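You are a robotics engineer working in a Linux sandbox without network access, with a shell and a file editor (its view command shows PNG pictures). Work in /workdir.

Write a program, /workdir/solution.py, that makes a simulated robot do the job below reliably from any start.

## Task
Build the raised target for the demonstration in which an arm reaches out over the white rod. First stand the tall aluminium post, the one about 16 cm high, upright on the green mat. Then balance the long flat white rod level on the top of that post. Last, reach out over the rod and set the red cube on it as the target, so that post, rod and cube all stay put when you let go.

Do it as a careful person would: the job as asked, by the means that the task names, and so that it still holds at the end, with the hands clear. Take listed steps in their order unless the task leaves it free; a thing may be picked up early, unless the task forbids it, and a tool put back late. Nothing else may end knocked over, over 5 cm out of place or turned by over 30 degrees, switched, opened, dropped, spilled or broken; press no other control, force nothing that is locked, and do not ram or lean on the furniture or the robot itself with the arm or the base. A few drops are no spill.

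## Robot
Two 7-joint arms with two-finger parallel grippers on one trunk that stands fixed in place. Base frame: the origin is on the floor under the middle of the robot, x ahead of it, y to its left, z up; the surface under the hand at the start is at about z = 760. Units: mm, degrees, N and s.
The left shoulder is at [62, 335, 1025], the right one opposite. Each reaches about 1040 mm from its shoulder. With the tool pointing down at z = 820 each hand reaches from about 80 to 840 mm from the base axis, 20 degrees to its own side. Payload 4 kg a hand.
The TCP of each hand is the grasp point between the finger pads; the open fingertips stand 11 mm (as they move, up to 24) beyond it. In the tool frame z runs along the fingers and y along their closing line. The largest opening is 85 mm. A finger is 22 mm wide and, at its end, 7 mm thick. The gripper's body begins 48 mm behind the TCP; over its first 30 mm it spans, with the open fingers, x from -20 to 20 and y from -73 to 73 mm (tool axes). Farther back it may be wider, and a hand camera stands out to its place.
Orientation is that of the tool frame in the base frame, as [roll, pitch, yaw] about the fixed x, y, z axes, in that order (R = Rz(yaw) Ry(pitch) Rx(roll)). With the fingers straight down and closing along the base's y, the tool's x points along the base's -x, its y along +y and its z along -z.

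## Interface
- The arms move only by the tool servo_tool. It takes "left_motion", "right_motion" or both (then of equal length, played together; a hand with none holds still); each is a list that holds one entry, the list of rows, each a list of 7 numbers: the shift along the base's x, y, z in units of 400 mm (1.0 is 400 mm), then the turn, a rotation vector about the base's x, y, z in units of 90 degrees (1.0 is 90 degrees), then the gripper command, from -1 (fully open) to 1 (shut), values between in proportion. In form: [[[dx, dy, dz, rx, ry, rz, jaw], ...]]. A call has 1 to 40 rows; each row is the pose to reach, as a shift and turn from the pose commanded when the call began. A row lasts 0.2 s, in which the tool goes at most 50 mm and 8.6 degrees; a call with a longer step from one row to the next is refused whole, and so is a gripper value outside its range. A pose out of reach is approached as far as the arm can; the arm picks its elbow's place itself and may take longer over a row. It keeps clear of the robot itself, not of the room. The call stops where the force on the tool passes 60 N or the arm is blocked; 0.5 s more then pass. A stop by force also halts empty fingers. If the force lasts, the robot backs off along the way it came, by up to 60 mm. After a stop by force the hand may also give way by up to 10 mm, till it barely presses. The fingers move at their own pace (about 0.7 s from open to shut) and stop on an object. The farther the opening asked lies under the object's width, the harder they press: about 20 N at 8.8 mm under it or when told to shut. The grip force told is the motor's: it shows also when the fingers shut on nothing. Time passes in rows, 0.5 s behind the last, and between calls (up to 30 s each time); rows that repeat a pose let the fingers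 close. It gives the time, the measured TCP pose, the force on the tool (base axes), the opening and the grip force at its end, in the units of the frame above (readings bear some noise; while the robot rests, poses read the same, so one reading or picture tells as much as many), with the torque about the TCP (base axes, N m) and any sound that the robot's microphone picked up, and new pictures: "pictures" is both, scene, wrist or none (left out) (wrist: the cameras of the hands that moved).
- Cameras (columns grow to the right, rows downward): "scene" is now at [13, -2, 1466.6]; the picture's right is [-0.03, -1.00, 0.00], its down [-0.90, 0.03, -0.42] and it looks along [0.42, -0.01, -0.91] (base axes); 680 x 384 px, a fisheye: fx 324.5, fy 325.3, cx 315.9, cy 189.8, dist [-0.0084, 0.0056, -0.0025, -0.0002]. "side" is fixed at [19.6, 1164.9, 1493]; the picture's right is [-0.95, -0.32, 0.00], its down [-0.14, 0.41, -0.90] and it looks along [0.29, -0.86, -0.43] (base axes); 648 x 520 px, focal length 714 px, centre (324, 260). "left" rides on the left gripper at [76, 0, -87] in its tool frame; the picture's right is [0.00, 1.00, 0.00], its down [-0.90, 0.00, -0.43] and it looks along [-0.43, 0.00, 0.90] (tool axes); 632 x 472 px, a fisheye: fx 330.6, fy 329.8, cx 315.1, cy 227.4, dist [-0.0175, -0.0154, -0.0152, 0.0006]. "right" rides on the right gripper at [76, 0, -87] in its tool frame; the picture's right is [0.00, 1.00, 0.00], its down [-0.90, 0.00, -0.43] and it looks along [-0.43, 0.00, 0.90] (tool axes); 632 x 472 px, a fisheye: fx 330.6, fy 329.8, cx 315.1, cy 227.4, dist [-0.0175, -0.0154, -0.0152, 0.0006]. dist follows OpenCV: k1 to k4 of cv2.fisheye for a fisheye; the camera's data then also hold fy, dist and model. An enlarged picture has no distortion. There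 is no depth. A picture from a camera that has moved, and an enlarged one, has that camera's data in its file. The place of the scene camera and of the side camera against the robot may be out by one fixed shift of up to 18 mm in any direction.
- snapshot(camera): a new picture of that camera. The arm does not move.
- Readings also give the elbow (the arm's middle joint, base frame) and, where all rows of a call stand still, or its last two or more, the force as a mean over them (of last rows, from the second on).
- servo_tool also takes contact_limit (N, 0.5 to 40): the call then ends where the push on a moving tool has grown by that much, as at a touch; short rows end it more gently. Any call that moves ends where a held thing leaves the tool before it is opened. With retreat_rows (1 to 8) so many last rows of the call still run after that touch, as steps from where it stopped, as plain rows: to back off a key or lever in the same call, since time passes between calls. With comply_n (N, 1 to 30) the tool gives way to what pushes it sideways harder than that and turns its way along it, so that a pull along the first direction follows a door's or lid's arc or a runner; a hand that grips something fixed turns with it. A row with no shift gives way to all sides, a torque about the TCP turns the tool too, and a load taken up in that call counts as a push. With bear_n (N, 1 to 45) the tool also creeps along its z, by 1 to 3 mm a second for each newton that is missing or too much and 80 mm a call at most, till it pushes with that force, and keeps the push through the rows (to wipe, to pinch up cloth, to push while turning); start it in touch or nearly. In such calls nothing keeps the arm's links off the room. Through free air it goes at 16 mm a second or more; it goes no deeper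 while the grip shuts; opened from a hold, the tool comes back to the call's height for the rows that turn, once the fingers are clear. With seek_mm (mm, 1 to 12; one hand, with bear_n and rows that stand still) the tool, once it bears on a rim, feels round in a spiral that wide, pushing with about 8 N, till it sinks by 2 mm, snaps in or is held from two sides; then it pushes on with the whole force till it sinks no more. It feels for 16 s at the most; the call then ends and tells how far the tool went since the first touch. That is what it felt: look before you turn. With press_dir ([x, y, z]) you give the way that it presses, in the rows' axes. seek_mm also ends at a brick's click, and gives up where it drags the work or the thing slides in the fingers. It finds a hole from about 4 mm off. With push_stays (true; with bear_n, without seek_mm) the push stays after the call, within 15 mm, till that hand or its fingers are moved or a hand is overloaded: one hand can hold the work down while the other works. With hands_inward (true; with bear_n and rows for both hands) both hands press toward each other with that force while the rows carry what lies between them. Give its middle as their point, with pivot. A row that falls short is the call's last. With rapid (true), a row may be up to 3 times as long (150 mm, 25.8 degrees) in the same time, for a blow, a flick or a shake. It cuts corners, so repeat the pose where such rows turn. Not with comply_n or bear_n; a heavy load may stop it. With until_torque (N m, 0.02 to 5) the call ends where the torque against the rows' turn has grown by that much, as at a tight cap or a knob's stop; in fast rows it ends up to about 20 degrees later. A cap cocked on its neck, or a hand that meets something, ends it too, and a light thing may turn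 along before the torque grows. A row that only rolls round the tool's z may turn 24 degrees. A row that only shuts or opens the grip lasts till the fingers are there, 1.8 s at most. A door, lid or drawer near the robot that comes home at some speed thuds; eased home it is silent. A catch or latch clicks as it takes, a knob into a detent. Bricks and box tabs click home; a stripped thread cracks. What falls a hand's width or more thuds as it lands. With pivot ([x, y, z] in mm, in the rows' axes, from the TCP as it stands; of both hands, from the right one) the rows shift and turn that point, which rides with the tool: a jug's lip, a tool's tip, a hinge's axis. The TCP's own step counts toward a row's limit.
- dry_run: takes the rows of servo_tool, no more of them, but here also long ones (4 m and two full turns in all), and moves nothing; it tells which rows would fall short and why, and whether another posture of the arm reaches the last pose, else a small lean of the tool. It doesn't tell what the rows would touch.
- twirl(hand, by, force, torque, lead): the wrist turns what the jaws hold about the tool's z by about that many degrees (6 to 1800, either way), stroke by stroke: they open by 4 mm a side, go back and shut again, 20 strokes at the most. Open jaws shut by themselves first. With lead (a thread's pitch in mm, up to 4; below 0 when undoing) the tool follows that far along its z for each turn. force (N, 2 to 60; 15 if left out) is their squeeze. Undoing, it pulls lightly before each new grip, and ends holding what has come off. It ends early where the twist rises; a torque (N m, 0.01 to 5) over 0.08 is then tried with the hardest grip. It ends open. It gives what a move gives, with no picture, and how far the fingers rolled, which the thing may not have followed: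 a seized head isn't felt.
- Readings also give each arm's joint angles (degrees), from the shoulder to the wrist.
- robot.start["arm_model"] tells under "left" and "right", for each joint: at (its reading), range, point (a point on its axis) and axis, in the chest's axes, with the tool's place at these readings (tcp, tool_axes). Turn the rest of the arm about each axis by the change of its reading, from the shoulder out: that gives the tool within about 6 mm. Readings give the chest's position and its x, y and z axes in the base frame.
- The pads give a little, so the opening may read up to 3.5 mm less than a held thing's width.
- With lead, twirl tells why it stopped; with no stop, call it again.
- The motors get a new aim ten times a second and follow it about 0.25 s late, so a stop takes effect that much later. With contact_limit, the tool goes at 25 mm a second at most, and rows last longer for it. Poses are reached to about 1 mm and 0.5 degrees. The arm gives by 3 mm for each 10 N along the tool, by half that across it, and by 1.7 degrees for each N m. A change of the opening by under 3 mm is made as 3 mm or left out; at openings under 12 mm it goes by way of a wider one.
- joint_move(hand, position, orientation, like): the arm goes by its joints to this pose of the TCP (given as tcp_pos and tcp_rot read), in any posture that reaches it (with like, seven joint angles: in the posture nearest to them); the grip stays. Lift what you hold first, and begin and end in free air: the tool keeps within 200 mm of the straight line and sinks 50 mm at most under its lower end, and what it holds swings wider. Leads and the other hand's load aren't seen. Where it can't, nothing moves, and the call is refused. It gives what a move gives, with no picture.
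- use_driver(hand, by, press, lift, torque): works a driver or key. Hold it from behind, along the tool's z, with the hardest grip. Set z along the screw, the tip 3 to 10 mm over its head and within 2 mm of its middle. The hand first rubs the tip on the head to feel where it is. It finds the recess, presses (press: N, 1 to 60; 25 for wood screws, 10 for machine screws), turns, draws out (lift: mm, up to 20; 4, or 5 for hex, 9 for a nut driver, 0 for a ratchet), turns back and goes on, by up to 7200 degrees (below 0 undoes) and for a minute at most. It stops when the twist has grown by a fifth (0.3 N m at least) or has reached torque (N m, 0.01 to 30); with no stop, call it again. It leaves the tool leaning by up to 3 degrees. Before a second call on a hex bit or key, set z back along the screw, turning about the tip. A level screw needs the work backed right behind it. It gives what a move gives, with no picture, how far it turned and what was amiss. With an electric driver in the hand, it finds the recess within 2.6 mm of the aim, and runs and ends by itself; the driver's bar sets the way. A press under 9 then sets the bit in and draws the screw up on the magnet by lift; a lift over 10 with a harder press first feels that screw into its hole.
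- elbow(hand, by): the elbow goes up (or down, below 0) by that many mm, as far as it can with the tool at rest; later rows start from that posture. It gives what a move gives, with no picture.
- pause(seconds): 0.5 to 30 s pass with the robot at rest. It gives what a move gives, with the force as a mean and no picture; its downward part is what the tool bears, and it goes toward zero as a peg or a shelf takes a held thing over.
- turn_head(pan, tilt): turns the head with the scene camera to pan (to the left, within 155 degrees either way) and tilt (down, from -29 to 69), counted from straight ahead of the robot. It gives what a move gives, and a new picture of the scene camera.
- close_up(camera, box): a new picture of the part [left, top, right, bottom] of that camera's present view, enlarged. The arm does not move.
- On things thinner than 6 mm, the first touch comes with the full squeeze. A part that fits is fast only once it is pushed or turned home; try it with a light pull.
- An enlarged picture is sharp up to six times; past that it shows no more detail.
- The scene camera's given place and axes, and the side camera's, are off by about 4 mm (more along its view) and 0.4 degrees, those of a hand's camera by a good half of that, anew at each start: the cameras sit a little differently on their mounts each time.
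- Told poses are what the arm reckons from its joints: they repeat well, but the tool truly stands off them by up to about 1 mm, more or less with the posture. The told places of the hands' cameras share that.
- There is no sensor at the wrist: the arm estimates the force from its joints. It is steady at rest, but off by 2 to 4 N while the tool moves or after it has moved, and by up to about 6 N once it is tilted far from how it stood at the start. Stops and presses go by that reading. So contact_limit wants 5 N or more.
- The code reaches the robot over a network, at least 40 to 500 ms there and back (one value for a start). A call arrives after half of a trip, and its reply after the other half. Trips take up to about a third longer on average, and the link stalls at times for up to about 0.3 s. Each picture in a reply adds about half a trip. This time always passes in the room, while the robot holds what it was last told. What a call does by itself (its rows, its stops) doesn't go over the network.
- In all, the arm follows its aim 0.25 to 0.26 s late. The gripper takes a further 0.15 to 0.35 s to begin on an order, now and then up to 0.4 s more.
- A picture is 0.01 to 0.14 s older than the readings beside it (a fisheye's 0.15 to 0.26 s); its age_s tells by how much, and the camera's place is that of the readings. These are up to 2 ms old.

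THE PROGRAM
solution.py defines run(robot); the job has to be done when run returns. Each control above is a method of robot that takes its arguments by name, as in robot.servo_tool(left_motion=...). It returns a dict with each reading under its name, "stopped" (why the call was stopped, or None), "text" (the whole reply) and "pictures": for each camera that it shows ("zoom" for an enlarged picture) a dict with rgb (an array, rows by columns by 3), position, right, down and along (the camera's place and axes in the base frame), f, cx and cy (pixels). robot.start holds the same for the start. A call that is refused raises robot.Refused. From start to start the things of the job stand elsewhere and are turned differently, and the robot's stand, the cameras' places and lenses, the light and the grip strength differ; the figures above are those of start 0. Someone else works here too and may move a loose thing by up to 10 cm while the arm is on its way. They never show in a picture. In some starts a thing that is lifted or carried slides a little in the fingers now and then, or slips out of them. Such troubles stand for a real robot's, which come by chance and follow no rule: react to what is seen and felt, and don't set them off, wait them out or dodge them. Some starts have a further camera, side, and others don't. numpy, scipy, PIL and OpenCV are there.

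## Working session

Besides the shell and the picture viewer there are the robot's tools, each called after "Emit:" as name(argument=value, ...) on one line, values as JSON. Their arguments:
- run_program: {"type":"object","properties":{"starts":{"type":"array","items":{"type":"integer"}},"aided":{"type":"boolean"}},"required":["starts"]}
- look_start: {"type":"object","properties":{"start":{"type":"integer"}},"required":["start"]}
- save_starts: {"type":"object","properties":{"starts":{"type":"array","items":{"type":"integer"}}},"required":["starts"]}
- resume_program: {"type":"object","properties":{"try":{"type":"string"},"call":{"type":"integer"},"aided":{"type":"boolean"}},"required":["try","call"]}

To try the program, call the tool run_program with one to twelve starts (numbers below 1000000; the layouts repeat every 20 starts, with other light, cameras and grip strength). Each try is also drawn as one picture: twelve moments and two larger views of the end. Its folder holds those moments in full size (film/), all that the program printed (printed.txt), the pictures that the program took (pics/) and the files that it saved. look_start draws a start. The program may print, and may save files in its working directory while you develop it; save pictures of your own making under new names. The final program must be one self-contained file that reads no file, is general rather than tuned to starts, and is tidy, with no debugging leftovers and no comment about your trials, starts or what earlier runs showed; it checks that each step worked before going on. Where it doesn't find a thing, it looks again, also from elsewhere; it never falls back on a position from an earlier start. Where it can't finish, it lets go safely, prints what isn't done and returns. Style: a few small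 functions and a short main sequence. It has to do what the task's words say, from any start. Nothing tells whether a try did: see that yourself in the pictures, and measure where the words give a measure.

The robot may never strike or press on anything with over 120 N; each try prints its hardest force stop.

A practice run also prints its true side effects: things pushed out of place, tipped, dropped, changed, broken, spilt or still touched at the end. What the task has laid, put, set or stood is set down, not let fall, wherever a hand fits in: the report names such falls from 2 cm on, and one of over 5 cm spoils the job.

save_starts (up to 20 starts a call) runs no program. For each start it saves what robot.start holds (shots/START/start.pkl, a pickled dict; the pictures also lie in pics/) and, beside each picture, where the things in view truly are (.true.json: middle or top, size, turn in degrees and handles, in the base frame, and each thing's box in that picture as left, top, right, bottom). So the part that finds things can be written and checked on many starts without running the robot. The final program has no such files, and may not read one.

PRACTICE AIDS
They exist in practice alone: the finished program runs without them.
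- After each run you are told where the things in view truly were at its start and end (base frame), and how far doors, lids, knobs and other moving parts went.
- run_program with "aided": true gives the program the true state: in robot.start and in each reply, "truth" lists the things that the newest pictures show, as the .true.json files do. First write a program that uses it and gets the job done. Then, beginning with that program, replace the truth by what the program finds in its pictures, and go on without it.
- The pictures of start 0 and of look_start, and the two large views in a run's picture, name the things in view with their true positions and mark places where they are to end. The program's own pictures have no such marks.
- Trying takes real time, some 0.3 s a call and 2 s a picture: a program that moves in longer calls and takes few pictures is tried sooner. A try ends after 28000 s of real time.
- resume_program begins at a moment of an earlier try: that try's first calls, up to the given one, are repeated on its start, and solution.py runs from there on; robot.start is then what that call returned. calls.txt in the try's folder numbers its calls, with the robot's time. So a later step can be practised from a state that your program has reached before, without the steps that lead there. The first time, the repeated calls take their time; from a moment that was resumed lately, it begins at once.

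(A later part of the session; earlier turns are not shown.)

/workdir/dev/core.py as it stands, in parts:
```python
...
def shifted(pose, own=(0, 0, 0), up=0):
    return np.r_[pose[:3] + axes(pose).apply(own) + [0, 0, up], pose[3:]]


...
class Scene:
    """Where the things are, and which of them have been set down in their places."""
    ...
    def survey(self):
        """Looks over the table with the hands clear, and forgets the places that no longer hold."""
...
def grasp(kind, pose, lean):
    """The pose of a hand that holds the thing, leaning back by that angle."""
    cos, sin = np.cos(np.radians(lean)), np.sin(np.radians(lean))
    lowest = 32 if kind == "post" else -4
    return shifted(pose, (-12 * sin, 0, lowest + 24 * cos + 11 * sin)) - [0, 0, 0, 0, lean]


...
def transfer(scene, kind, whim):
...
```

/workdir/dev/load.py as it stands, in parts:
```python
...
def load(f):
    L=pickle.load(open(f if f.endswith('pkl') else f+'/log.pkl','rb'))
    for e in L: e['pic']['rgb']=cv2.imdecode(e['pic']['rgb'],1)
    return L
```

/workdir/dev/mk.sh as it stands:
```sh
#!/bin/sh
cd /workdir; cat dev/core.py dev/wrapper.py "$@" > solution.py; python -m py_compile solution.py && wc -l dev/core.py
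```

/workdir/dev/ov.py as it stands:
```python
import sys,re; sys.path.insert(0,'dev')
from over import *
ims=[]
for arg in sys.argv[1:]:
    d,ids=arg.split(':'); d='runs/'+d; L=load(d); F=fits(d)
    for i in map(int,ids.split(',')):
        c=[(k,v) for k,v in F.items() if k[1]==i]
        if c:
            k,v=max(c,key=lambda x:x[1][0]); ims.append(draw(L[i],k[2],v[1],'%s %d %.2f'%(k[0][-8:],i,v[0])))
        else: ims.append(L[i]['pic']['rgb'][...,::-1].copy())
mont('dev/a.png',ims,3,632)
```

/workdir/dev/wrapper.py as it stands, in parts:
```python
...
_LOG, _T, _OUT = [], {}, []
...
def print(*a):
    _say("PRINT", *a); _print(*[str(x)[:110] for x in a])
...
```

```bash
cd /workdir; python dev/summ.py runs/009* | cut -c1-220 | awk 'NR<=16 || !/gone from|PLAN post right (0|20|40|55|70|85) \[ ?10/'; grep -v "   fit" runs/009_start16/log.txt | sed -n 10,40p | cut -c1-170
```

```text
== runs/009_start14
   PLAN post left 40 [ 638 -142 840 -24 0 ] [634 146 843 -15 0]
   PLAN rod left 0 [416 -58 764 -91 -0 ] [ 633 146 927 -105 0 ]
   PLAN cube right 30 [ 746 -136 775 18 0 ] [636 145 940 75 0 ]
   scores appr:post 72-80 take:post 79-85 put:post 77-87 surv:post's 76-76 appr:rod 77-84 appr:rod's  83-89 take:rod's  81-84 surv:rod 79-79 appr:cube 76-79 take:cube 83-84 surv:cube 76-76
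   end: post z/tilt [843.   0.] rod-post [-1.7 -1.5] [927.   0.] cube-rod [ 2.4 -1.4] [940.   0.]
   CENTRED before [ 0.2 -4. 0. ] after [ 0.4 -4. 0. ]
== runs/009_start16
   PLAN post right 70 [ 955 -204 840 -27 0 ] [626 190 843 15 0]
   PLAN post right 70 [ 946 -191 840 -28 0 ] [626 190 843 15 0]
   ! stopped in row 4 (right hand): the held thing left the tool; the commanded  | #34 75.0 servo_tool right [ 937.7 -188.6 973.2] [179. -70. - | post[1022, -237, 819, -28, 58] rod[364, 186, 764, 102, 0] cube[578, -86, 7
   PLAN post right 20 [1052 -257 780 151 90 ] [626 190 843 45 0]
   ! the post is gone from where it was seen | #54 122.7 approach servo_tool right [ 913.6 -184. 885.5] [17 | post[1044, -249, 780, -28, 90] rod[364, 186, 764, 102, 0] cube[578, -86, 775, -114, 0]
   PLAN post right 20 [1050 -256 780 151 90 ] [626 190 843 45 0]
   ! the post is gone from where it was seen | #78 175.1 approach servo_tool right [ 912.4 -182.8 885.9] [- | post[1044, -249, 780, -28, 90] rod[364, 186, 764, 102, 0] cube[578, -86, 775, -114, 0]
   PLAN post right 20 [1051 -257 780 151 90 ] [626 190 843 45 0]
   scores appr:post 28-79 take:post 63-80
   end: post z/tilt [780.  90.] rod-post [566.9 574.7] [764.   0.] cube-rod [-310.5 -152.8] [775.   0.]
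  
== runs/009_start17
   PLAN post right 85 [ 909 -257 840 17 0 ] [622 182 843 15 0]
   PLAN post right 85 [ 917 -247 840 17 0 ] [622 182 843 15 0]
   ! it found no way there; nothing moved | #45 122.2 survey>park servo_tool right [ 380.4 -578.9 1080.7 | post[621, 184, 843, -164, 0] rod[329, 38, 764, 88, 0] cube[540, -77, 775, -94, 0]
   PLAN rod left 0 [324 27 764 -91 -0 ] [622 182 927 -74 0 ]
   PLAN rod left 0 [329 39 764 -90 -0 ] [622 182 927 -74 0 ]
   PLAN cube left 0 [535 -88 775 -5 0 ] [621 186 940 -75 0 ]
   PLAN cube left 0 [539 -76 775 -4 0 ] [621 186 940 -75 0 ]
   scores appr:post 77-81 take:post 62-77 put:post 60-77 surv:post's 83-83 appr:rod 75-80 appr:rod's  87-87 take:rod's  83-84 surv:rod 76-76 appr:cube 75-78 take:cube 76-81 surv:cube 62-62
   end: post z/tilt [843.   0.] rod-post [ 0.7 -1.2] [927.   0.] cube-rod [-1.9  0.5] [940.   0.]
   CENTRED before [ 1.4 -2.6 0. ] after [ 1.6 -2.6 0. ]
== runs/009_start18
   PLAN post left 40 [ 674 -203 840 -29 0 ] [578 234 843 -15 0]
   PLAN post left 40 [ 669 -188 840 -28 0 ] [578 234 843 -15 0]
   PLAN rod left 0 [299 180 764 89 -0 ] [578 234 927 90 0 ]
   PLAN rod left 0 [303 194 764 88 0 ] [578 234 927 90 0 ]
   PLAN cube left 15 [ 499 -206 775 -63 0 ] [575 231 940 -90 0 ]
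   PLAN cube left 15 [ 496 -191 775 -63 0 ] [575 231 940 -90 0 ]
   scores appr:post 76-81 take:post 80-84 put:post 78-88 surv:post's 76-76 appr:rod 51-84 appr:rod's  86-88 take:rod's  83-83 surv:rod 80-80 appr:cube 72-83 take:cube 70-76 surv:cube 78-78
   end: post z/tilt [843.   0.] rod-post [ 3. -0.] [927.   0.] cube-rod [2. 1.] [940.   0.]
   CENTRED before [-0.9 3.1 0. ] after [-0.5 3.1 0. ]
PLAN post right 70 [ 955.8 -204.1  840.   -27.9    0. ] [626. 190. 843.  15.   0.]
#20 51.2 approach servo_tool right [ 845.6 -146.4 1039.7] [180. -70. -28.] w 85.1 F [ 1.  1. -2.] e 1224  
#21 52.3 approach servo_tool right [ 858.9 -152.5  992.6] [-179.  -70.  -28.] w 85.1 F [ 1.  1. -1.] e 1190  
PLAN post right 70 [ 946.6 -191.8  840.   -28.3    0. ] [626. 190. 843.  15.   0.]
#25 58.4 approach servo_tool right [ 849.8 -139.7  991.5] [180. -70. -28.] w 85.1 F [ 1.  2. -2.] e 1189  
#28 65.0 take servo_tool right [ 891.2 -162.5  909.7] [179. -70. -28.] w 85.1 F [ 2.  1. -1.] e 1118  
#30 68.8 take servo_tool right [ 938.2 -187.1  890.6] [-180.  -70.  -29.] w 85.1 F [ 1.  1. -2.] e 1091 lim 
#32 71.8 take servo_tool right [ 938.3 -187.6  890.7] [-180.  -70.  -29.] w 40.1 F [ 1.  2. -1.] e 1091  
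   TRUTH post [ 952. -195.  840.  -28.    0.]
#33 73.4  servo_tool right [ 938.5 -186.8  903.4] [-180.  -70.  -29.] w 40.1 F [1. 2. 1.] e 1100  
   TRUTH post [1022. -237.  819.  -28.   58.]
#34 75.0  servo_tool right [ 937.7 -188.6  973.2] [179. -70. -28.] w 0.0 F [ 0.  1. -1.] e 1147  stopped in row 4 (right hand): the held thing left the tool; the commande
PRINT Setback: stopped in row 4 (right hand): the held thing left the tool; the commanded pose is now the measured one
   TRUTH post [1044. -249.  780.  -28.   90.]
#35 77.2 survey>park servo_tool right [ 894.1 -164.6 1080.6] [179. -70. -28.] w 0.0 F [ 2.  1. -2.] e 1224  
#36 82.5 survey>park servo_tool right [ 379.7 -580.  1080.2] [-180.   -0.   -0.] w 0.0 F [ 0. -0. -0.] e 1434  
#37 84.4 survey>park joint_move right [ 380.1 -579.8 1080.1] [-180.    0.   -0.] w 0.0 F [-1. -0. -1.] e 1435  
   dry right_motion right hand would fall short: row 7, 8, 9, 10, 11, 12 (row 7: joint 4 at its end (1 is at the shoulder); short by 61.0 mm and 0.0 degrees; another post
   dry right_motion right hand would fall short: row 7, 8, 9, 10, 11, 12 (row 7: joint 4 at its end (1 is at the shoulder); short by 61.0 mm and 0.0 degrees; another post
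PLAN post right 20 [1052.  -257.5  780.   151.8   90. ] [626. 190. 843.  45.   0.]
#52 116.0 approach servo_tool right [ 625.6 -371.  1060.4] [-180.   35.   76.] w 84.7 F [-0.  1. -0.] e 1308  
#53 120.8 approach servo_tool right [ 871.2 -159.5 1039.6] [-179.   70.  153.] w 84.7 F [ 1.  1. -2.] e 1266  
#54 122.7 approach servo_tool right [ 913.6 -184.   885.5] [179.  70. 150.] w 84.7 F [ 1.  1. -1.] e 1163  
PRINT Setback: the post is gone from where it was seen
#57 129.3 survey>park servo_tool right [ 832.8 -139.8 1080.6] [-179.   70.  152.] w 84.7 F [ 0. -0. -2.] e 1299  
#58 133.4 survey>park servo_tool right [ 605.8 -360.  1080.2] [-180.   35.   76.] w 84.7 F [ 1.  1. -1.] e 1326  
#59 137.5 survey>park servo_tool right [ 380.6 -580.9 1080.2] [180.   0.   0.] w 84.7 F [-0.  0. -1.] e 1434  
#60 138.6 survey>park joint_move right [ 379.6 -579.7 1080.3] [180.   0.   0.] w 84.7 F [-1.  0. -1.] e 1435  
   dry right_motion right hand would fall short: row 7, 8, 9, 10, 11, 12 (row 7: joint 4 at its end (1 is at the shoulder); short by 62.0 mm and 0.0 degrees; another post
   dry right_motion right hand would fall short: row 7, 8, 9, 10, 11, 12 (row 7: joint 4 at its end (1 is at the shoulder); short by 62.0 mm and 0.0 degrees; another post
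PLAN post right 20 [1050.9 -256.9  780.   151.8   90. ] [626. 190. 843.  45.   0.]
```

View /workdir/runs/009_start16/film.png

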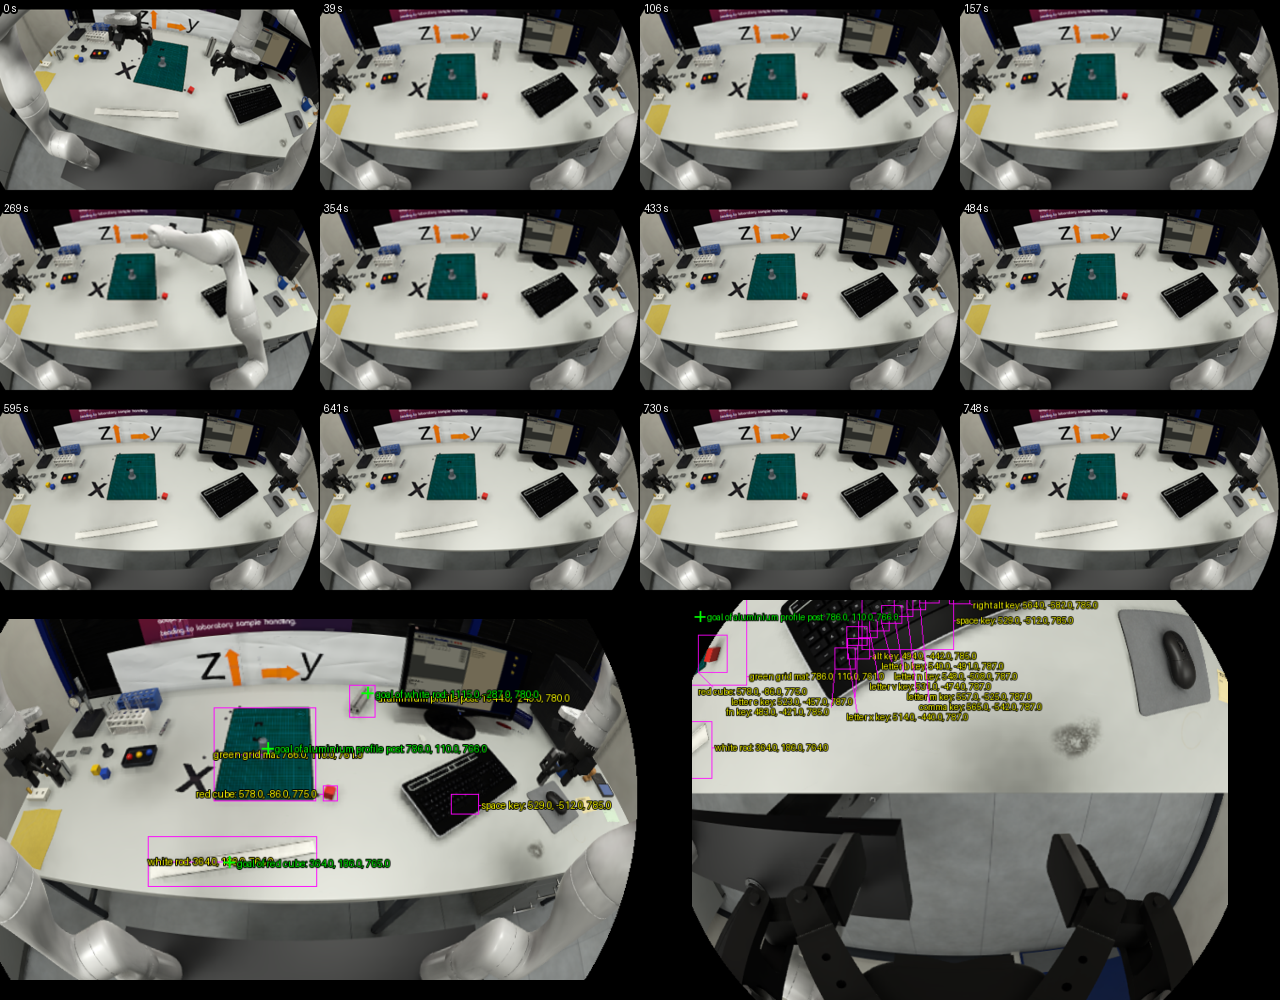

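```bash
cd /workdir && grep -n "TRUTH post\|left the tool" -B1 runs/007_start0/log.txt | sed -n 1,14p | cut -c1-170; grep -l "left the tool" runs/*/log.txt runs/*/printed.txt; for f in runs/00[2345]*; do grep -h -B3 "left the tool" $f/log.txt $f/printed.txt 2>/dev/null | grep -v "fit" | cut -c1-150 | head -12; done
```

```text
1:   TRUTH post [ 959. -274.  840. -131.    0.]
--
55-#32 66.3 take servo_tool right [ 951.9 -265.5  890.6] [-180.  -70.  -42.] w 40.0 F [-1.  1. -2.] e 1052  
56:   TRUTH post [ 961. -272.  853. -131.    0.]
57-#33 68.2  servo_tool right [ 952.6 -264.3  903. ] [180. -70. -42.] w 40.0 F [-0.  1. -5.] e 1059  
58:   TRUTH post [ 971. -275.  841. -129.    1.]
59:#34 69.9  servo_tool right [ 952.  -265.8  975.1] [-180.  -70.  -42.] w 0.0 F [-1.  0. -4.] e 1102  stopped in row 4 (right hand): the held thing left the tool; the co
60:PRINT Setback: stopped in row 4 (right hand): the held thing left the tool; the commanded pose is now the measured one
--
106-   fit take pic35 post 0.75 [ 971.  -272.5  842.3  -39.5    0. ] err [ 1.   1.5  2.3 -0.5]
107:   TRUTH post [ 971. -272.  840. -130.    0.]
108-#61 119.1 take servo_tool right [ 962.  -263.8  890.9] [180. -70. -40.] w 40.0 F [-0.  0. -2.] e 1044  
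109:   TRUTH post [ 971. -272.  854. -130.    0.]
110-#62 121.0  servo_tool right [ 962.1 -263.5  903.8] [180. -70. -40.] w 40.0 F [ 0. -0. -6.] e 1053  
runs/005_start5/log.txt
runs/007_start0/log.txt
runs/009_start16/log.txt
runs/004_start1/printed.txt
runs/004_start7/printed.txt
runs/005_start5/printed.txt
runs/007_start0/printed.txt
runs/009_start16/printed.txt
  29.0 right move [ 764.7 -182.1  938.1   -3.    40. ] err [ 0.9 -0.1  0.6  0.   0. ] w 85.1 g 0.2 F [0.0, -0.5, -0.2] q [ 19  40   3  84  31  22 -46]
  32.0 right move [ 800. -184.  896.   -3.   40.] err [-0.5  0.  -0.5 -0.  -0.1] w 85.1 g 0.0 F [-1.1, -0.2, 1.9] q [ 18  47   3  79  30  19 -45] e 13
  34.4 right grip [ 799.2 -184.1  896.    -2.9   40. ] err [0. 0. 0. 0. 0.] w 40.0 g 26.3 F [-0.8, -0.4, 1.7] q [ 18  46   3  79  30  19 -45] e 1314 
  36.5 right move [ 800. -184.  976.   -3.   40.] err [-0.2  0.8  0.5  0.1 -0.1] w 0.0 g 10.1 F [0.0, 0.4, 1.6] q [ 15  41  -2  73  28  31 -38] e 1341
--
 104.8 left feel [259.   -6.  774.5 -79.    0. ] err [-0.2  0.1  5.1 -0.2 -0.1] w 56.4 g 0.1 F [0.8, 1.7, -0.5] q [ 38  40 -30 116  35  33 -14] e 1350
 105.6 left move [258.8  -5.9 783.1 -79.2  -0.1] err [-0.2 -0.5 -0.2  0.3  0.1] w 56.4 g 0.1 F [0.9, 1.8, -1.8] q [ 38  39 -30 116  35  34 -13] e 1352
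 107.6 left grip [258.4  -6.6 783.2 -78.7  -0. ] err [0. 0. 0. 0. 0.] w 40.0 g 26.9 F [1.3, 1.5, -0.5] q [ 38  39 -30 116  35  34 -14] e 1352 
 110.4 left move [258.6  -6.4 987.5 -78.9  -0. ] err [ 0.2  0.3 -9.8 -0.2  0.2] w 0.0 g 18.0 F [-1.6, 0.3, -2.1] q [ 26  21 -44 101  16  64   4] e 142
  46.8 left ELBOW 5 [ 815.  -242.   975.8  -47.1   70. ] err [0. 0. 0. 0. 0.] w 40.0 g 26.2 F [-1.2, 3.9, -1.5] q [ 28  64 -12  51  77  -9 -62] e 1208
  46.8 left move [ 815. -242.  976.  -47.   70.] err [ 0.   0.  -0.2 -0.1  0. ] w 40.0 g 26.2 F [-1.2, 3.9, -1.5] q [ 28  64 -12  51  77  -9 -62] e 12
   truth post_lifted post [ 815. -242.  920.  133.    0.]
  51.8 left move [690. 138. 976. -30.  70.] err [-0.4  0.   0.2  0.   0.1] w 0.0 g 15.4 F [-2.3, 2.3, 1.1] q [ 21  37  19 119  35 -53 -25] e 1361 stop
   TRUTH rod [295. 193. 776. -98.   1.]
#59 99.8  servo_tool left [294.4 192.2 795.4] [-180.    0.   82.] w 40.0 F [ 1. -2. -0.] e 1355  
   TRUTH rod [296. 193. 764. -98.   0.]
#60 101.4  servo_tool left [295.6 192.4 886.7] [-180.   -0.   82.] w 13.6 F [ 1. -1. -1.] e 1396  stopped in row 5 (left hand): the held thing left th
PRINT Setback: stopped in row 5 (left hand): the held thing left the tool; the commanded pose is now the measured one
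--
   TRUTH rod [295. 193. 776. -98.   0.]
#85 135.9  servo_tool left [294.3 192.  794.8] [180.  -0.  82.] w 40.0 F [ 1. -0. -1.] e 1354  
   TRUTH rod [289. 192. 764. -98.   1.]
#86 138.0  servo_tool left [295.2 191.7 975. ] [180.  -0.  82.] w 0.0 F [ 0.  0. -2.] e 1413  stopped in row 9 (left hand): the held thing left the to
PRINT Setback: stopped in row 9 (left hand): the held thing left the tool; the commanded pose is now the measured one
--
```

```bash
cd /workdir && for f in runs/004_start1 runs/004_start7; do echo $f; grep -h -A4 "left the tool" $f/printed.txt | cut -c1-110 ; done; cat > dev/x2.py <<'E'

def _run(robot):
    scene = Scene(robot)
    scene.survey()
    try:
        transfer(scene, "post", 0)
    except Setback as s:
        print(s)
    robot.pause(seconds=2); robot.turn_head(pan=0, tilt=53); print(_T["post"])
E
python - <<'E'
s=open('/workdir/dev/core.py').read()
a='''    cos, sin = np.cos(np.radians(lean)), np.sin(np.radians(lean))
    lowest = 32 if kind == "post" else -4
    return shifted(pose, (-12 * sin, 0, lowest + 24 * cos + 11 * sin)) - [0, 0, 0, 0, lean]
'''
b='''    cos, sin = np.cos(np.radians(lean)), np.sin(np.radians(lean))
    back, lowest = (0, 32) if kind == "post" else (12 * sin, -4)
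    return shifted(pose, (-back, 0, lowest + 24 * cos + 11 * abs(sin))) - [0, 0, 0, 0, lean]
'''
assert a in s
open('/workdir/dev/core.py','w').write(s.replace(a,b))
E
dev/mk.sh dev/x2.py
```

```text
runs/004_start1
  36.5 right move [ 800. -184.  976.   -3.   40.] err [-0.2  0.8  0.5  0.1 -0.1] w 0.0 g 10.1 F [0.0, 0.4, 1.6
   truth post_lost post [ 801. -187.  841.   87.    2.]
  39.1 right grip [ 799.9 -183.1  976.5   -2.9   39.8] err [0. 0. 0. 0. 0.] w 85.1 g 0.0 F [0.1, 0.2, 1.5] q [
  40.7 right move [ 733.7 -179.7 1080.    -2.9   39.8] err [-0.2  0.1  0.4  0.1  0.1] w 85.1 g 0.0 F [1.4, -0.
  45.0 right move [ 380. -580. 1080.    0.    0.] err [ 0.1  0.1 -0.2 -0.4  0.1] w 85.1 g 0.0 F [-0.4, 0.4, 0.
--
 110.4 left move [258.6  -6.4 987.5 -78.9  -0. ] err [ 0.2  0.3 -9.8 -0.2  0.2] w 0.0 g 18.0 F [-1.6, 0.3, -2.
   truth rod_lost rod [267.  -4. 764. -78. 180.]
 112.8 left grip [258.9  -6.2 977.9 -79.1   0.1] err [0. 0. 0. 0. 0.] w 85.1 g 0.1 F [-1.6, 0.5, -2.0] q [ 26 
 114.2 left move [ 258.9   -6.  1080.   -79.1    0.1] err [-0.4  0.7  0.   0.   0.1] w 85.1 g 0.0 F [1.6, 2.0,
 118.8 left move [ 380.  580. 1080.    0.    0.] err [ 0.7  0.  -0.4 -0.1 -0. ] w 85.1 g 0.1 F [-0.6, 0.2, -1.
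runs/004_start7
  51.8 left move [690. 138. 976. -30.  70.] err [-0.4  0.   0.2  0.   0.1] w 0.0 g 15.4 F [-2.3, 2.3, 1.1] q [
   truth post_lost post [692. 133. 843. 150.   0.]
  54.5 left grip [689.7 138.1 976.3 -29.9  70.1] err [0. 0. 0. 0. 0.] w 85.2 g 0.1 F [-2.3, 2.1, 1.1] q [ 21  
  56.1 left move [ 605.2  186.7 1080.   -29.9   70.1] err [-0.1  0.  -0.4  0.   0. ] w 85.2 g 0.0 F [-1.5, 3.2
  60.7 left move [ 380.  580. 1080.    0.    0.] err [-0.3  0.1  0.2 -0.   0.2] w 85.2 g 0.0 F [1.6, -0.4, 0.2
676 dev/core.py
```

Emit:
run_program(starts=[16,0], aided=true)

```text
start 16: the program crashed; ended at 96 s after 43 calls; force stops 0; side effects: none; picture: runs/010_start16/film.png
truly, at the start (base frame, mm): aluminium profile post middle [948.0, -195.0, 840.0], turned -28.0 degrees; green grid mat middle [786.0, 110.0, 761.0], turned -90.0 degrees; white rod middle [364.0, 186.0, 764.0], turned 102.0 degrees; aluminium post top top [948.0, -195.0, 920.0], turned -30.0 degrees; red cube middle [578.0, -86.0, 775.0], turned -114.0 degrees; esc key middle [557.0, -349.0, 793.0], slid to -0.0 (shut 0.0, open 3.0); grave key middle [537.0, -359.0, 791.0], slid to -0.0 (shut 0.0, open 3.0); tab key middle [522.0, -372.0, 790.0], slid to -0.0 (shut 0.0, open 3.0); media web key middle [585.0, -340.0, 793.0], slid to -0.0 (shut 0.0, open 1.0); caps key middle [506.0, -382.0, 788.0], slid to -0.0 (shut 0.0, open 3.0); one key middle [546.0, -376.0, 791.0], slid to -0.0 (shut 0.0, open 3.0); ctrl key middle [472.0, -397.0, 785.0], slid to -0.0 (shut 0.0, open 3.0); shift key middle [492.0, -395.0, 787.0], slid to -0.0 (shut 0.0, open 3.0); media mail key middle [594.0, -357.0, 793.0], slid to -0.0 (shut 0.0, open 1.0); letter q key middle [533.0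, -393.0, 790.0], slid to -0.0 (shut 0.0, open 3.0); function one key middle [574.0, -383.0, 793.0], slid to -0.0 (shut 0.0, open 3.0)
truly, at the end (base frame, mm): aluminium profile post middle [627.0, 188.0, 843.0], turned 15.0 degrees; green grid mat middle [786.0, 110.0, 761.0], turned -90.0 degrees; white rod middle [364.0, 186.0, 764.0], turned 102.0 degrees; aluminium post top top [627.0, 188.0, 923.0], turned 13.0 degrees; red cube middle [578.0, -86.0, 775.0], turned -114.0 degrees; grey ball stand middle [748.0, 117.0, 794.0], turned -90.0 degrees; paper letter x middle [647.0, 337.0, 762.0], turned -90.0 degrees; black notched shim middle [822.0, 149.0, 764.0], turned -90.0 degrees; black notched shim middle [905.0, 149.0, 764.0], turned -90.0 degrees; blue cube middle [670.0, 700.0, 775.0], turned -79.0 degrees
truly, parts that move: esc key slides from 0 (shut) to 3 (open) mm: -0 at the start, -0 to -0 on the way, -0 at the end; grave key slides from 0 (shut) to 3 (open) mm: -0 at the start, -0 to -0 on the way, -0 at the end; tab key slides from 0 (shut) to 3 (open) mm: -0 at the start, -0 to -0 on the way, -0 at the end; media web key slides from 0 (shut) to 1 (open) mm: -0 at the start, -0 to -0 on the way, -0 at the end; caps key slides from 0 (shut) to 3 (open) mm: -0 at the start, -0 to -0 on the way, -0 at the end; one key slides from 0 (shut) to 3 (open) mm: -0 at the start, -0 to -0 on the way, -0 at the end; ctrl key slides from 0 (shut) to 3 (open) mm: -0 at the start, -0 to -0 on the way, -0 at the end; shift key slides from 0 (shut) to 3 (open) mm: -0 at the start, -0 to -0 on the way, -0 at the end
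Traceback (most recent call last):
  File "solution.py", line 736, in run
    _run(robot)
    ~~~~^^^^^^^
  File "solution.py", line 749, in _run
    robot.pause(seconds=2); robot.turn_head(pan=0, tilt=53); print(_T["post"])
    ~~~~~~~~~~~^^^^^^^^^^^
  File "solution.py", line 708, in call
    _say(f"#{s.n} {r['clock']:.1f} {_where()} {name} {h}", np.array(r[h + "_tcp_pos"]), np.array(r[h + "_tcp_rot"]).round(), "w", r[h + "_gripper_width"], "F", np.array(r[h + "_contact_force"]).round(),
                                                                    ~^^^^^^^^^^^^^^^^
KeyError: 'seconds_tcp_pos'

start 0: the program crashed; ended at 74 s after 28 calls; force stops 0; side effects: none; picture: runs/010_start0/film.png
truly, at the start (base frame, mm): aluminium profile post middle [959.0, -274.0, 840.0], turned -131.0 degrees; green grid mat middle [736.0, 60.0, 761.0], turned -90.0 degrees; white rod middle [269.0, 105.0, 764.0], turned -100.0 degrees; aluminium post top top [959.0, -274.0, 920.0], turned -133.0 degrees; red cube middle [643.0, -204.0, 775.0], turned 111.0 degrees; esc key middle [507.0, -399.0, 793.0], slid to -0.0 (shut 0.0, open 3.0); grave key middle [487.0, -409.0, 791.0], slid to -0.0 (shut 0.0, open 3.0); media web key middle [535.0, -390.0, 793.0], slid to -0.0 (shut 0.0, open 1.0); tab key middle [472.0, -422.0, 790.0], slid to -0.0 (shut 0.0, open 3.0); one key middle [496.0, -426.0, 791.0], slid to -0.0 (shut 0.0, open 3.0); caps key middle [456.0, -432.0, 788.0], slid to -0.0 (shut 0.0, open 3.0); media mail key middle [543.0, -407.0, 793.0], slid to -0.0 (shut 0.0, open 1.0); letter q key middle [483.0, -443.0, 790.0], slid to -0.0 (shut 0.0, open 3.0); function one key middle [524.0, -433.0, 793.0], slid to -0.0 (shut 0.0, open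 3.0); shift key middle [442.0, -445.0, 787.0], slid to -0.0 (shut 0.0, open 3.0); two key middle [504.0, -443.0, 791.0], slid to -0.0 (shut 0.0, open 3.0)
truly, at the end (base frame, mm): aluminium profile post middle [961.0, -273.0, 840.0], turned -132.0 degrees; green grid mat middle [736.0, 60.0, 761.0], turned -90.0 degrees; white rod middle [269.0, 105.0, 764.0], turned -100.0 degrees; aluminium post top top [961.0, -273.0, 920.0], turned -134.0 degrees; red cube middle [643.0, -204.0, 775.0], turned 111.0 degrees; paper letter y middle [1132.0, -104.0, 849.0], turned -90.0 degrees; white sticky pad middle [792.0, -509.0, 763.0], turned -88.0 degrees; short paper arrow middle [1130.0, 25.0, 818.0], turned -90.0 degrees; blue cube middle [620.0, 650.0, 775.0], turned -79.0 degrees; monitor screen middle [902.0, -668.0, 1001.0], turned to -0.0 degrees (shut -8.0, open 14.0); yellow cube middle [640.0, 705.0, 775.0], turned -88.0 degrees; red ball middle [695.0, 570.0, 777.0], turned -90.0 degrees; black notched shim middle [855.0, 99.0, 764.0], turned -90.0 degrees; black monitor middle [894.0, -669.0, 832.0], turned -90.0 degrees; yellow ball middle [703.0, 530.0, 777.0], turned -90.0 degrees
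truly, parts that move: esc key slides from 0 (shut) to 3 (open) mm: -0 at the start, -0 to -0 on the way, -0 at the end; grave key slides from 0 (shut) to 3 (open) mm: -0 at the start, -0 to -0 on the way, -0 at the end; media web key slides from 0 (shut) to 1 (open) mm: -0 at the start, -0 to -0 on the way, -0 at the end; tab key slides from 0 (shut) to 3 (open) mm: -0 at the start, -0 to -0 on the way, -0 at the end; one key slides from 0 (shut) to 3 (open) mm: -0 at the start, -0 to -0 on the way, -0 at the end; caps key slides from 0 (shut) to 3 (open) mm: -0 at the start, -0 to -0 on the way, -0 at the end; media mail key slides from 0 (shut) to 1 (open) mm: -0 at the start, -0 to -0 on the way, -0 at the end; letter q key slides from 0 (shut) to 3 (open) mm: -0 at the start, -0 to -0 on the way, -0 at the end
stopped in row 4 (right hand): the held thing left the tool; the commanded pose is now the measured one
Traceback (most recent call last):
  File "solution.py", line 736, in run
    _run(robot)
    ~~~~^^^^^^^
  File "solution.py", line 749, in _run
    robot.pause(seconds=2); robot.turn_head(pan=0, tilt=53); print(_T["post"])
    ~~~~~~~~~~~^^^^^^^^^^^
  File "solution.py", line 708, in call
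    _say(f"#{s.n} {r['clock']:.1f} {_where()} {name} {h}", np.array(r[h + "_tcp_pos"]), np.array(r[h + "_tcp_rot"]).round(), "w", r[h + "_gripper_width"], "F", np.array(r[h + "_contact_force"]).round(),
                                                                    ~^^^^^^^^^^^^^^^^
KeyError: 'seconds_tcp_pos'
```

```bash
cd /workdir && grep "^#" runs/009_start17/log.txt | sed -n 5,26p | cut -c1-150; ls runs/009_start17; python - <<'E'
import pickle
s=pickle.load(open('/workdir/shots/17/start.pkl','rb'))
print([ (j['range']) for j in s['arm_model']['right']['joints']] if 'joints' in s['arm_model']['right'] else s['arm_model']['right'])
E
grep -h "post's foot\|confirm.*\(rod\|cube\)" runs/009*/log.txt | cut -c1-130 | awk 'NR<14'; grep "fit approach.* rod " runs/009_start18/log.txt | cut -c1-120
```

```text
#5 20.9 survey>park servo_tool left [ 380.8  579.6 1080.4] [180.   0.  -0.] w 85.1 F [-1.  1. -1.] e 1433  
#6 23.4 survey>park joint_move left [ 380.2  580.1 1080.3] [-180.    0.   -0.] w 85.1 F [ 1.  1. -2.] e 1435  
#20 58.1 approach servo_tool right [ 773.  -298.8 1040.2] [-178.  -85.   15.] w 85.1 F [-1. -1. -4.] e 1110  
#21 59.6 approach servo_tool right [ 798.  -291.7  963.9] [179. -85.  18.] w 85.1 F [-1.  0. -2.] e 1027  
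#25 67.1 approach servo_tool right [ 807.  -282.5  963.8] [-179.  -85.   16.] w 85.1 F [-0.  1. -3.] e 1032  
#28 75.0 take servo_tool right [ 853.6 -266.5  889.4] [180. -85.  18.] w 85.1 F [-0.  0. -2.] e 957  
#29 78.3 take elbow right [ 853.5 -266.9  889.8] [180. -85.  18.] w 85.1 F [-0.  0. -3.] e 1150  
#31 82.6 take servo_tool right [ 905.4 -249.4  885.1] [-179.  -85.   16.] w 85.1 F [-0.  0. -3.] e 1130 lim 
#33 86.1 take servo_tool right [ 905.8 -250.2  885.7] [176. -85.  21.] w 40.0 F [ 0.  1. -4.] e 1131  
#34 87.9  servo_tool right [ 905.6 -249.8  898. ] [-179.  -85.   16.] w 40.0 F [ 1.  0. -6.] e 1142  
#35 89.7  servo_tool right [ 906.6 -250.8  968.4] [179. -85.  18.] w 40.0 F [ 0.  0. -6.] e 1195  
#36 93.7  servo_tool right [ 610.4 -250.2  969. ] [-179.  -85.   15.] w 40.0 F [ 0.  1. -5.] e 1255  
#37 99.0  servo_tool right [610.1 179.4 968. ] [-180.  -85.   15.] w 40.0 F [ 0.  0. -5.] e 1171  
#39 101.4 put servo_tool right [609.5 180.2 968. ] [-180.  -85.   15.] w 40.0 F [ 0.  1. -5.] e 1171  
#40 103.2 put servo_tool right [609.4 180.6 906.9] [-180.  -85.   15.] w 40.0 F [ 0.  1. -4.] e 1126  
#41 108.5 put servo_tool right [609.3 181.  888.7] [179. -85.  16.] w 40.0 F [-0.  1. -2.] e 1114 lim stopped in row 22 (right hand): the force on the
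#42 111.4 put servo_tool right [609.2 180.8 888. ] [-179.  -84.   14.] w 64.5 F [ 0.  1. -3.] e 1114  
#43 113.6 put servo_tool right [532.3 159.2 895.7] [-179.  -84.   14.] w 64.5 F [-0.  0. -3.] e 1120  
#44 115.9 survey>park servo_tool right [ 443.5  134.3 1079.3] [176. -85.  19.] w 64.5 F [ 0.  1. -2.] e 1326  
#45 122.2 survey>park servo_tool right [ 380.4 -578.9 1080.7] [-180.   -0.   -0.] w 64.5 F [-1.  1. -2.] e 1275  
#57 145.2 approach servo_tool left [ 324.5   26.6 1048.6] [-180.  -19.  -92.] w 68.4 F [-1.  4.  2.] e 1442  
#61 149.9 approach servo_tool left [ 329.4   39.8 1048.5] [-180.  -19.  -91.] w 68.4 F [-1.  1.  2.] e 1443  
calls.txt
film
film.png
log.pkl
log.txt
pics
printed.txt
solution.py
{'at': [-47.73, 21.91, -88.73, 86.73, 21.94, 92.46, 140.08], 'range': [[-175.0, 175.0], [-126.0, 126.0], [-175.0, 175.0], [2.0, 145.0], [-175.0, 175.0], [-117.0, 117.0], [-175.0, 175.0]], 'point': [[60.0, -330.0, -128.4], [56.0, -333.6, 0.0], [104.1, -396.0, 195.2], [153.0, -449.6, 392.7], [309.0, -311.7, 404.4], [390.1, -243.7, 409.1], [390.2, -243.4, 241.7]], 'axis': [[0.0, 0.0, 1.0], [0.74, 0.6726, 0.0], [-0.251, 0.2762, -0.9277], [-0.6074, 0.7013, 0.3731], [-0.7668, -0.6404, -0.0446], [-0.641, 0.7676, -0.0001], [-0.0013, -0.001, 1.0]], 'slides': [False, False, False, False, False, False, False], 'tcp': [390.4, -243.3, 99.6], 'tool_axes': [[-1.0, 0.0009, -0.0013], [0.0009, 1.0, 0.001], [0.0013, 0.001, -1.0]]}
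   fit survey>confirm pic17 post's foot 0.76 [650.  147.  857.7 -14.9   0. ] err [15.   1.  14.7  0.1]
   fit survey>confirm pic34 rod 0.79 [ 646.2  144.9  920.5 -106.     0. ] err [ 3.5 -9.6 -6.5 -1. ]
   fit survey>confirm pic44 cube 0.76 [660.6 149.  925.1  74.3   0. ] err [ 22.6   3.  -14.9  -0.7]
   fit survey>confirm pic19 post's foot 0.83 [615.4 171.4 844.9  16.3   0. ] err [ -4.6 -12.6   1.9   1.3]
   fit survey>confirm pic36 rod 0.76 [618.9 171.6 922.9 -76.3   0. ] err [-12.2   6.4  -4.1  -1.3]
   fit survey>confirm pic49 cube 0.62 [633.4 173.8 925.4 -75.7   0. ] err [ 11.4  -9.2 -14.6  -0.7]
   fit survey>confirm pic15 post's foot 0.76 [575.  221.1 846.8 -14.5   0. ] err [ -1.  -12.9   3.8   0.5]
   fit survey>confirm pic32 rod 0.80 [572.7 217.9 929.3  89.6   0. ] err [13.1 -3.3  2.3 -0.4]
   fit survey>confirm pic45 cube 0.78 [586.4 221.2 932.6 -90.7   0. ] err [ 9.4 -7.8 -7.4 -0.7]
   fit approach pic22 rod 0.70 [302.2 194.8 760.6  88.7   0. ] err [-0.9  1.2 -3.4 -0.3]
   fit approach pic22 rod 0.27 [254.8 140.9 750.  -91.9   0. ] err [ 53.9 -45.2 -14.   -0.9]
   fit approach pic22 rod 0.20 [413.5 253.6 764.2  25.1   0. ] err [-61.5 111.5   0.2 -63.9]
   fit approach pic22 rod 0.19 [194.1 188.7 767.1 -22.6   0. ] err [   7.1 -106.8    3.1   68.4]
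   fit approach pic23 rod 0.84 [303.9 194.4 757.7  88.8   0. ] err [-0.5  2.9 -6.3 -0.2]
   fit approach pic24 rod 0.51 [301.8 194.7 762.8  88.5   0. ] err [-0.7  0.8 -1.2 -0.5]
   fit approach pic24 rod 0.21 [409.6 246.6 767.8  28.2   0. ] err [-54.5 107.6   3.8 -60.8]
   fit approach pic24 rod 0.19 [253.1 158.8 750.1  90.3   0. ] err [ 36.1 -47.2 -13.9   1.3]
   fit approach pic24 rod 0.20 [434.6 127.1 757.9 173.2   0. ] err [ 64.5 134.7  -6.1  84.2]
   fit approach pic25 rod 0.84 [304.1 194.1 757.8  89.    0. ] err [-0.2  3.1 -6.2 -0. ]
```

```bash
cd /workdir && sed -i "s/mont('dev\/a.png',ims,3,632)/mont('dev\/a.png',ims,4,440)/" dev/ov.py && python dev/ov.py 009_start17:49,36 009_start14:44 009_start18:45
```

```text
(no output)
```

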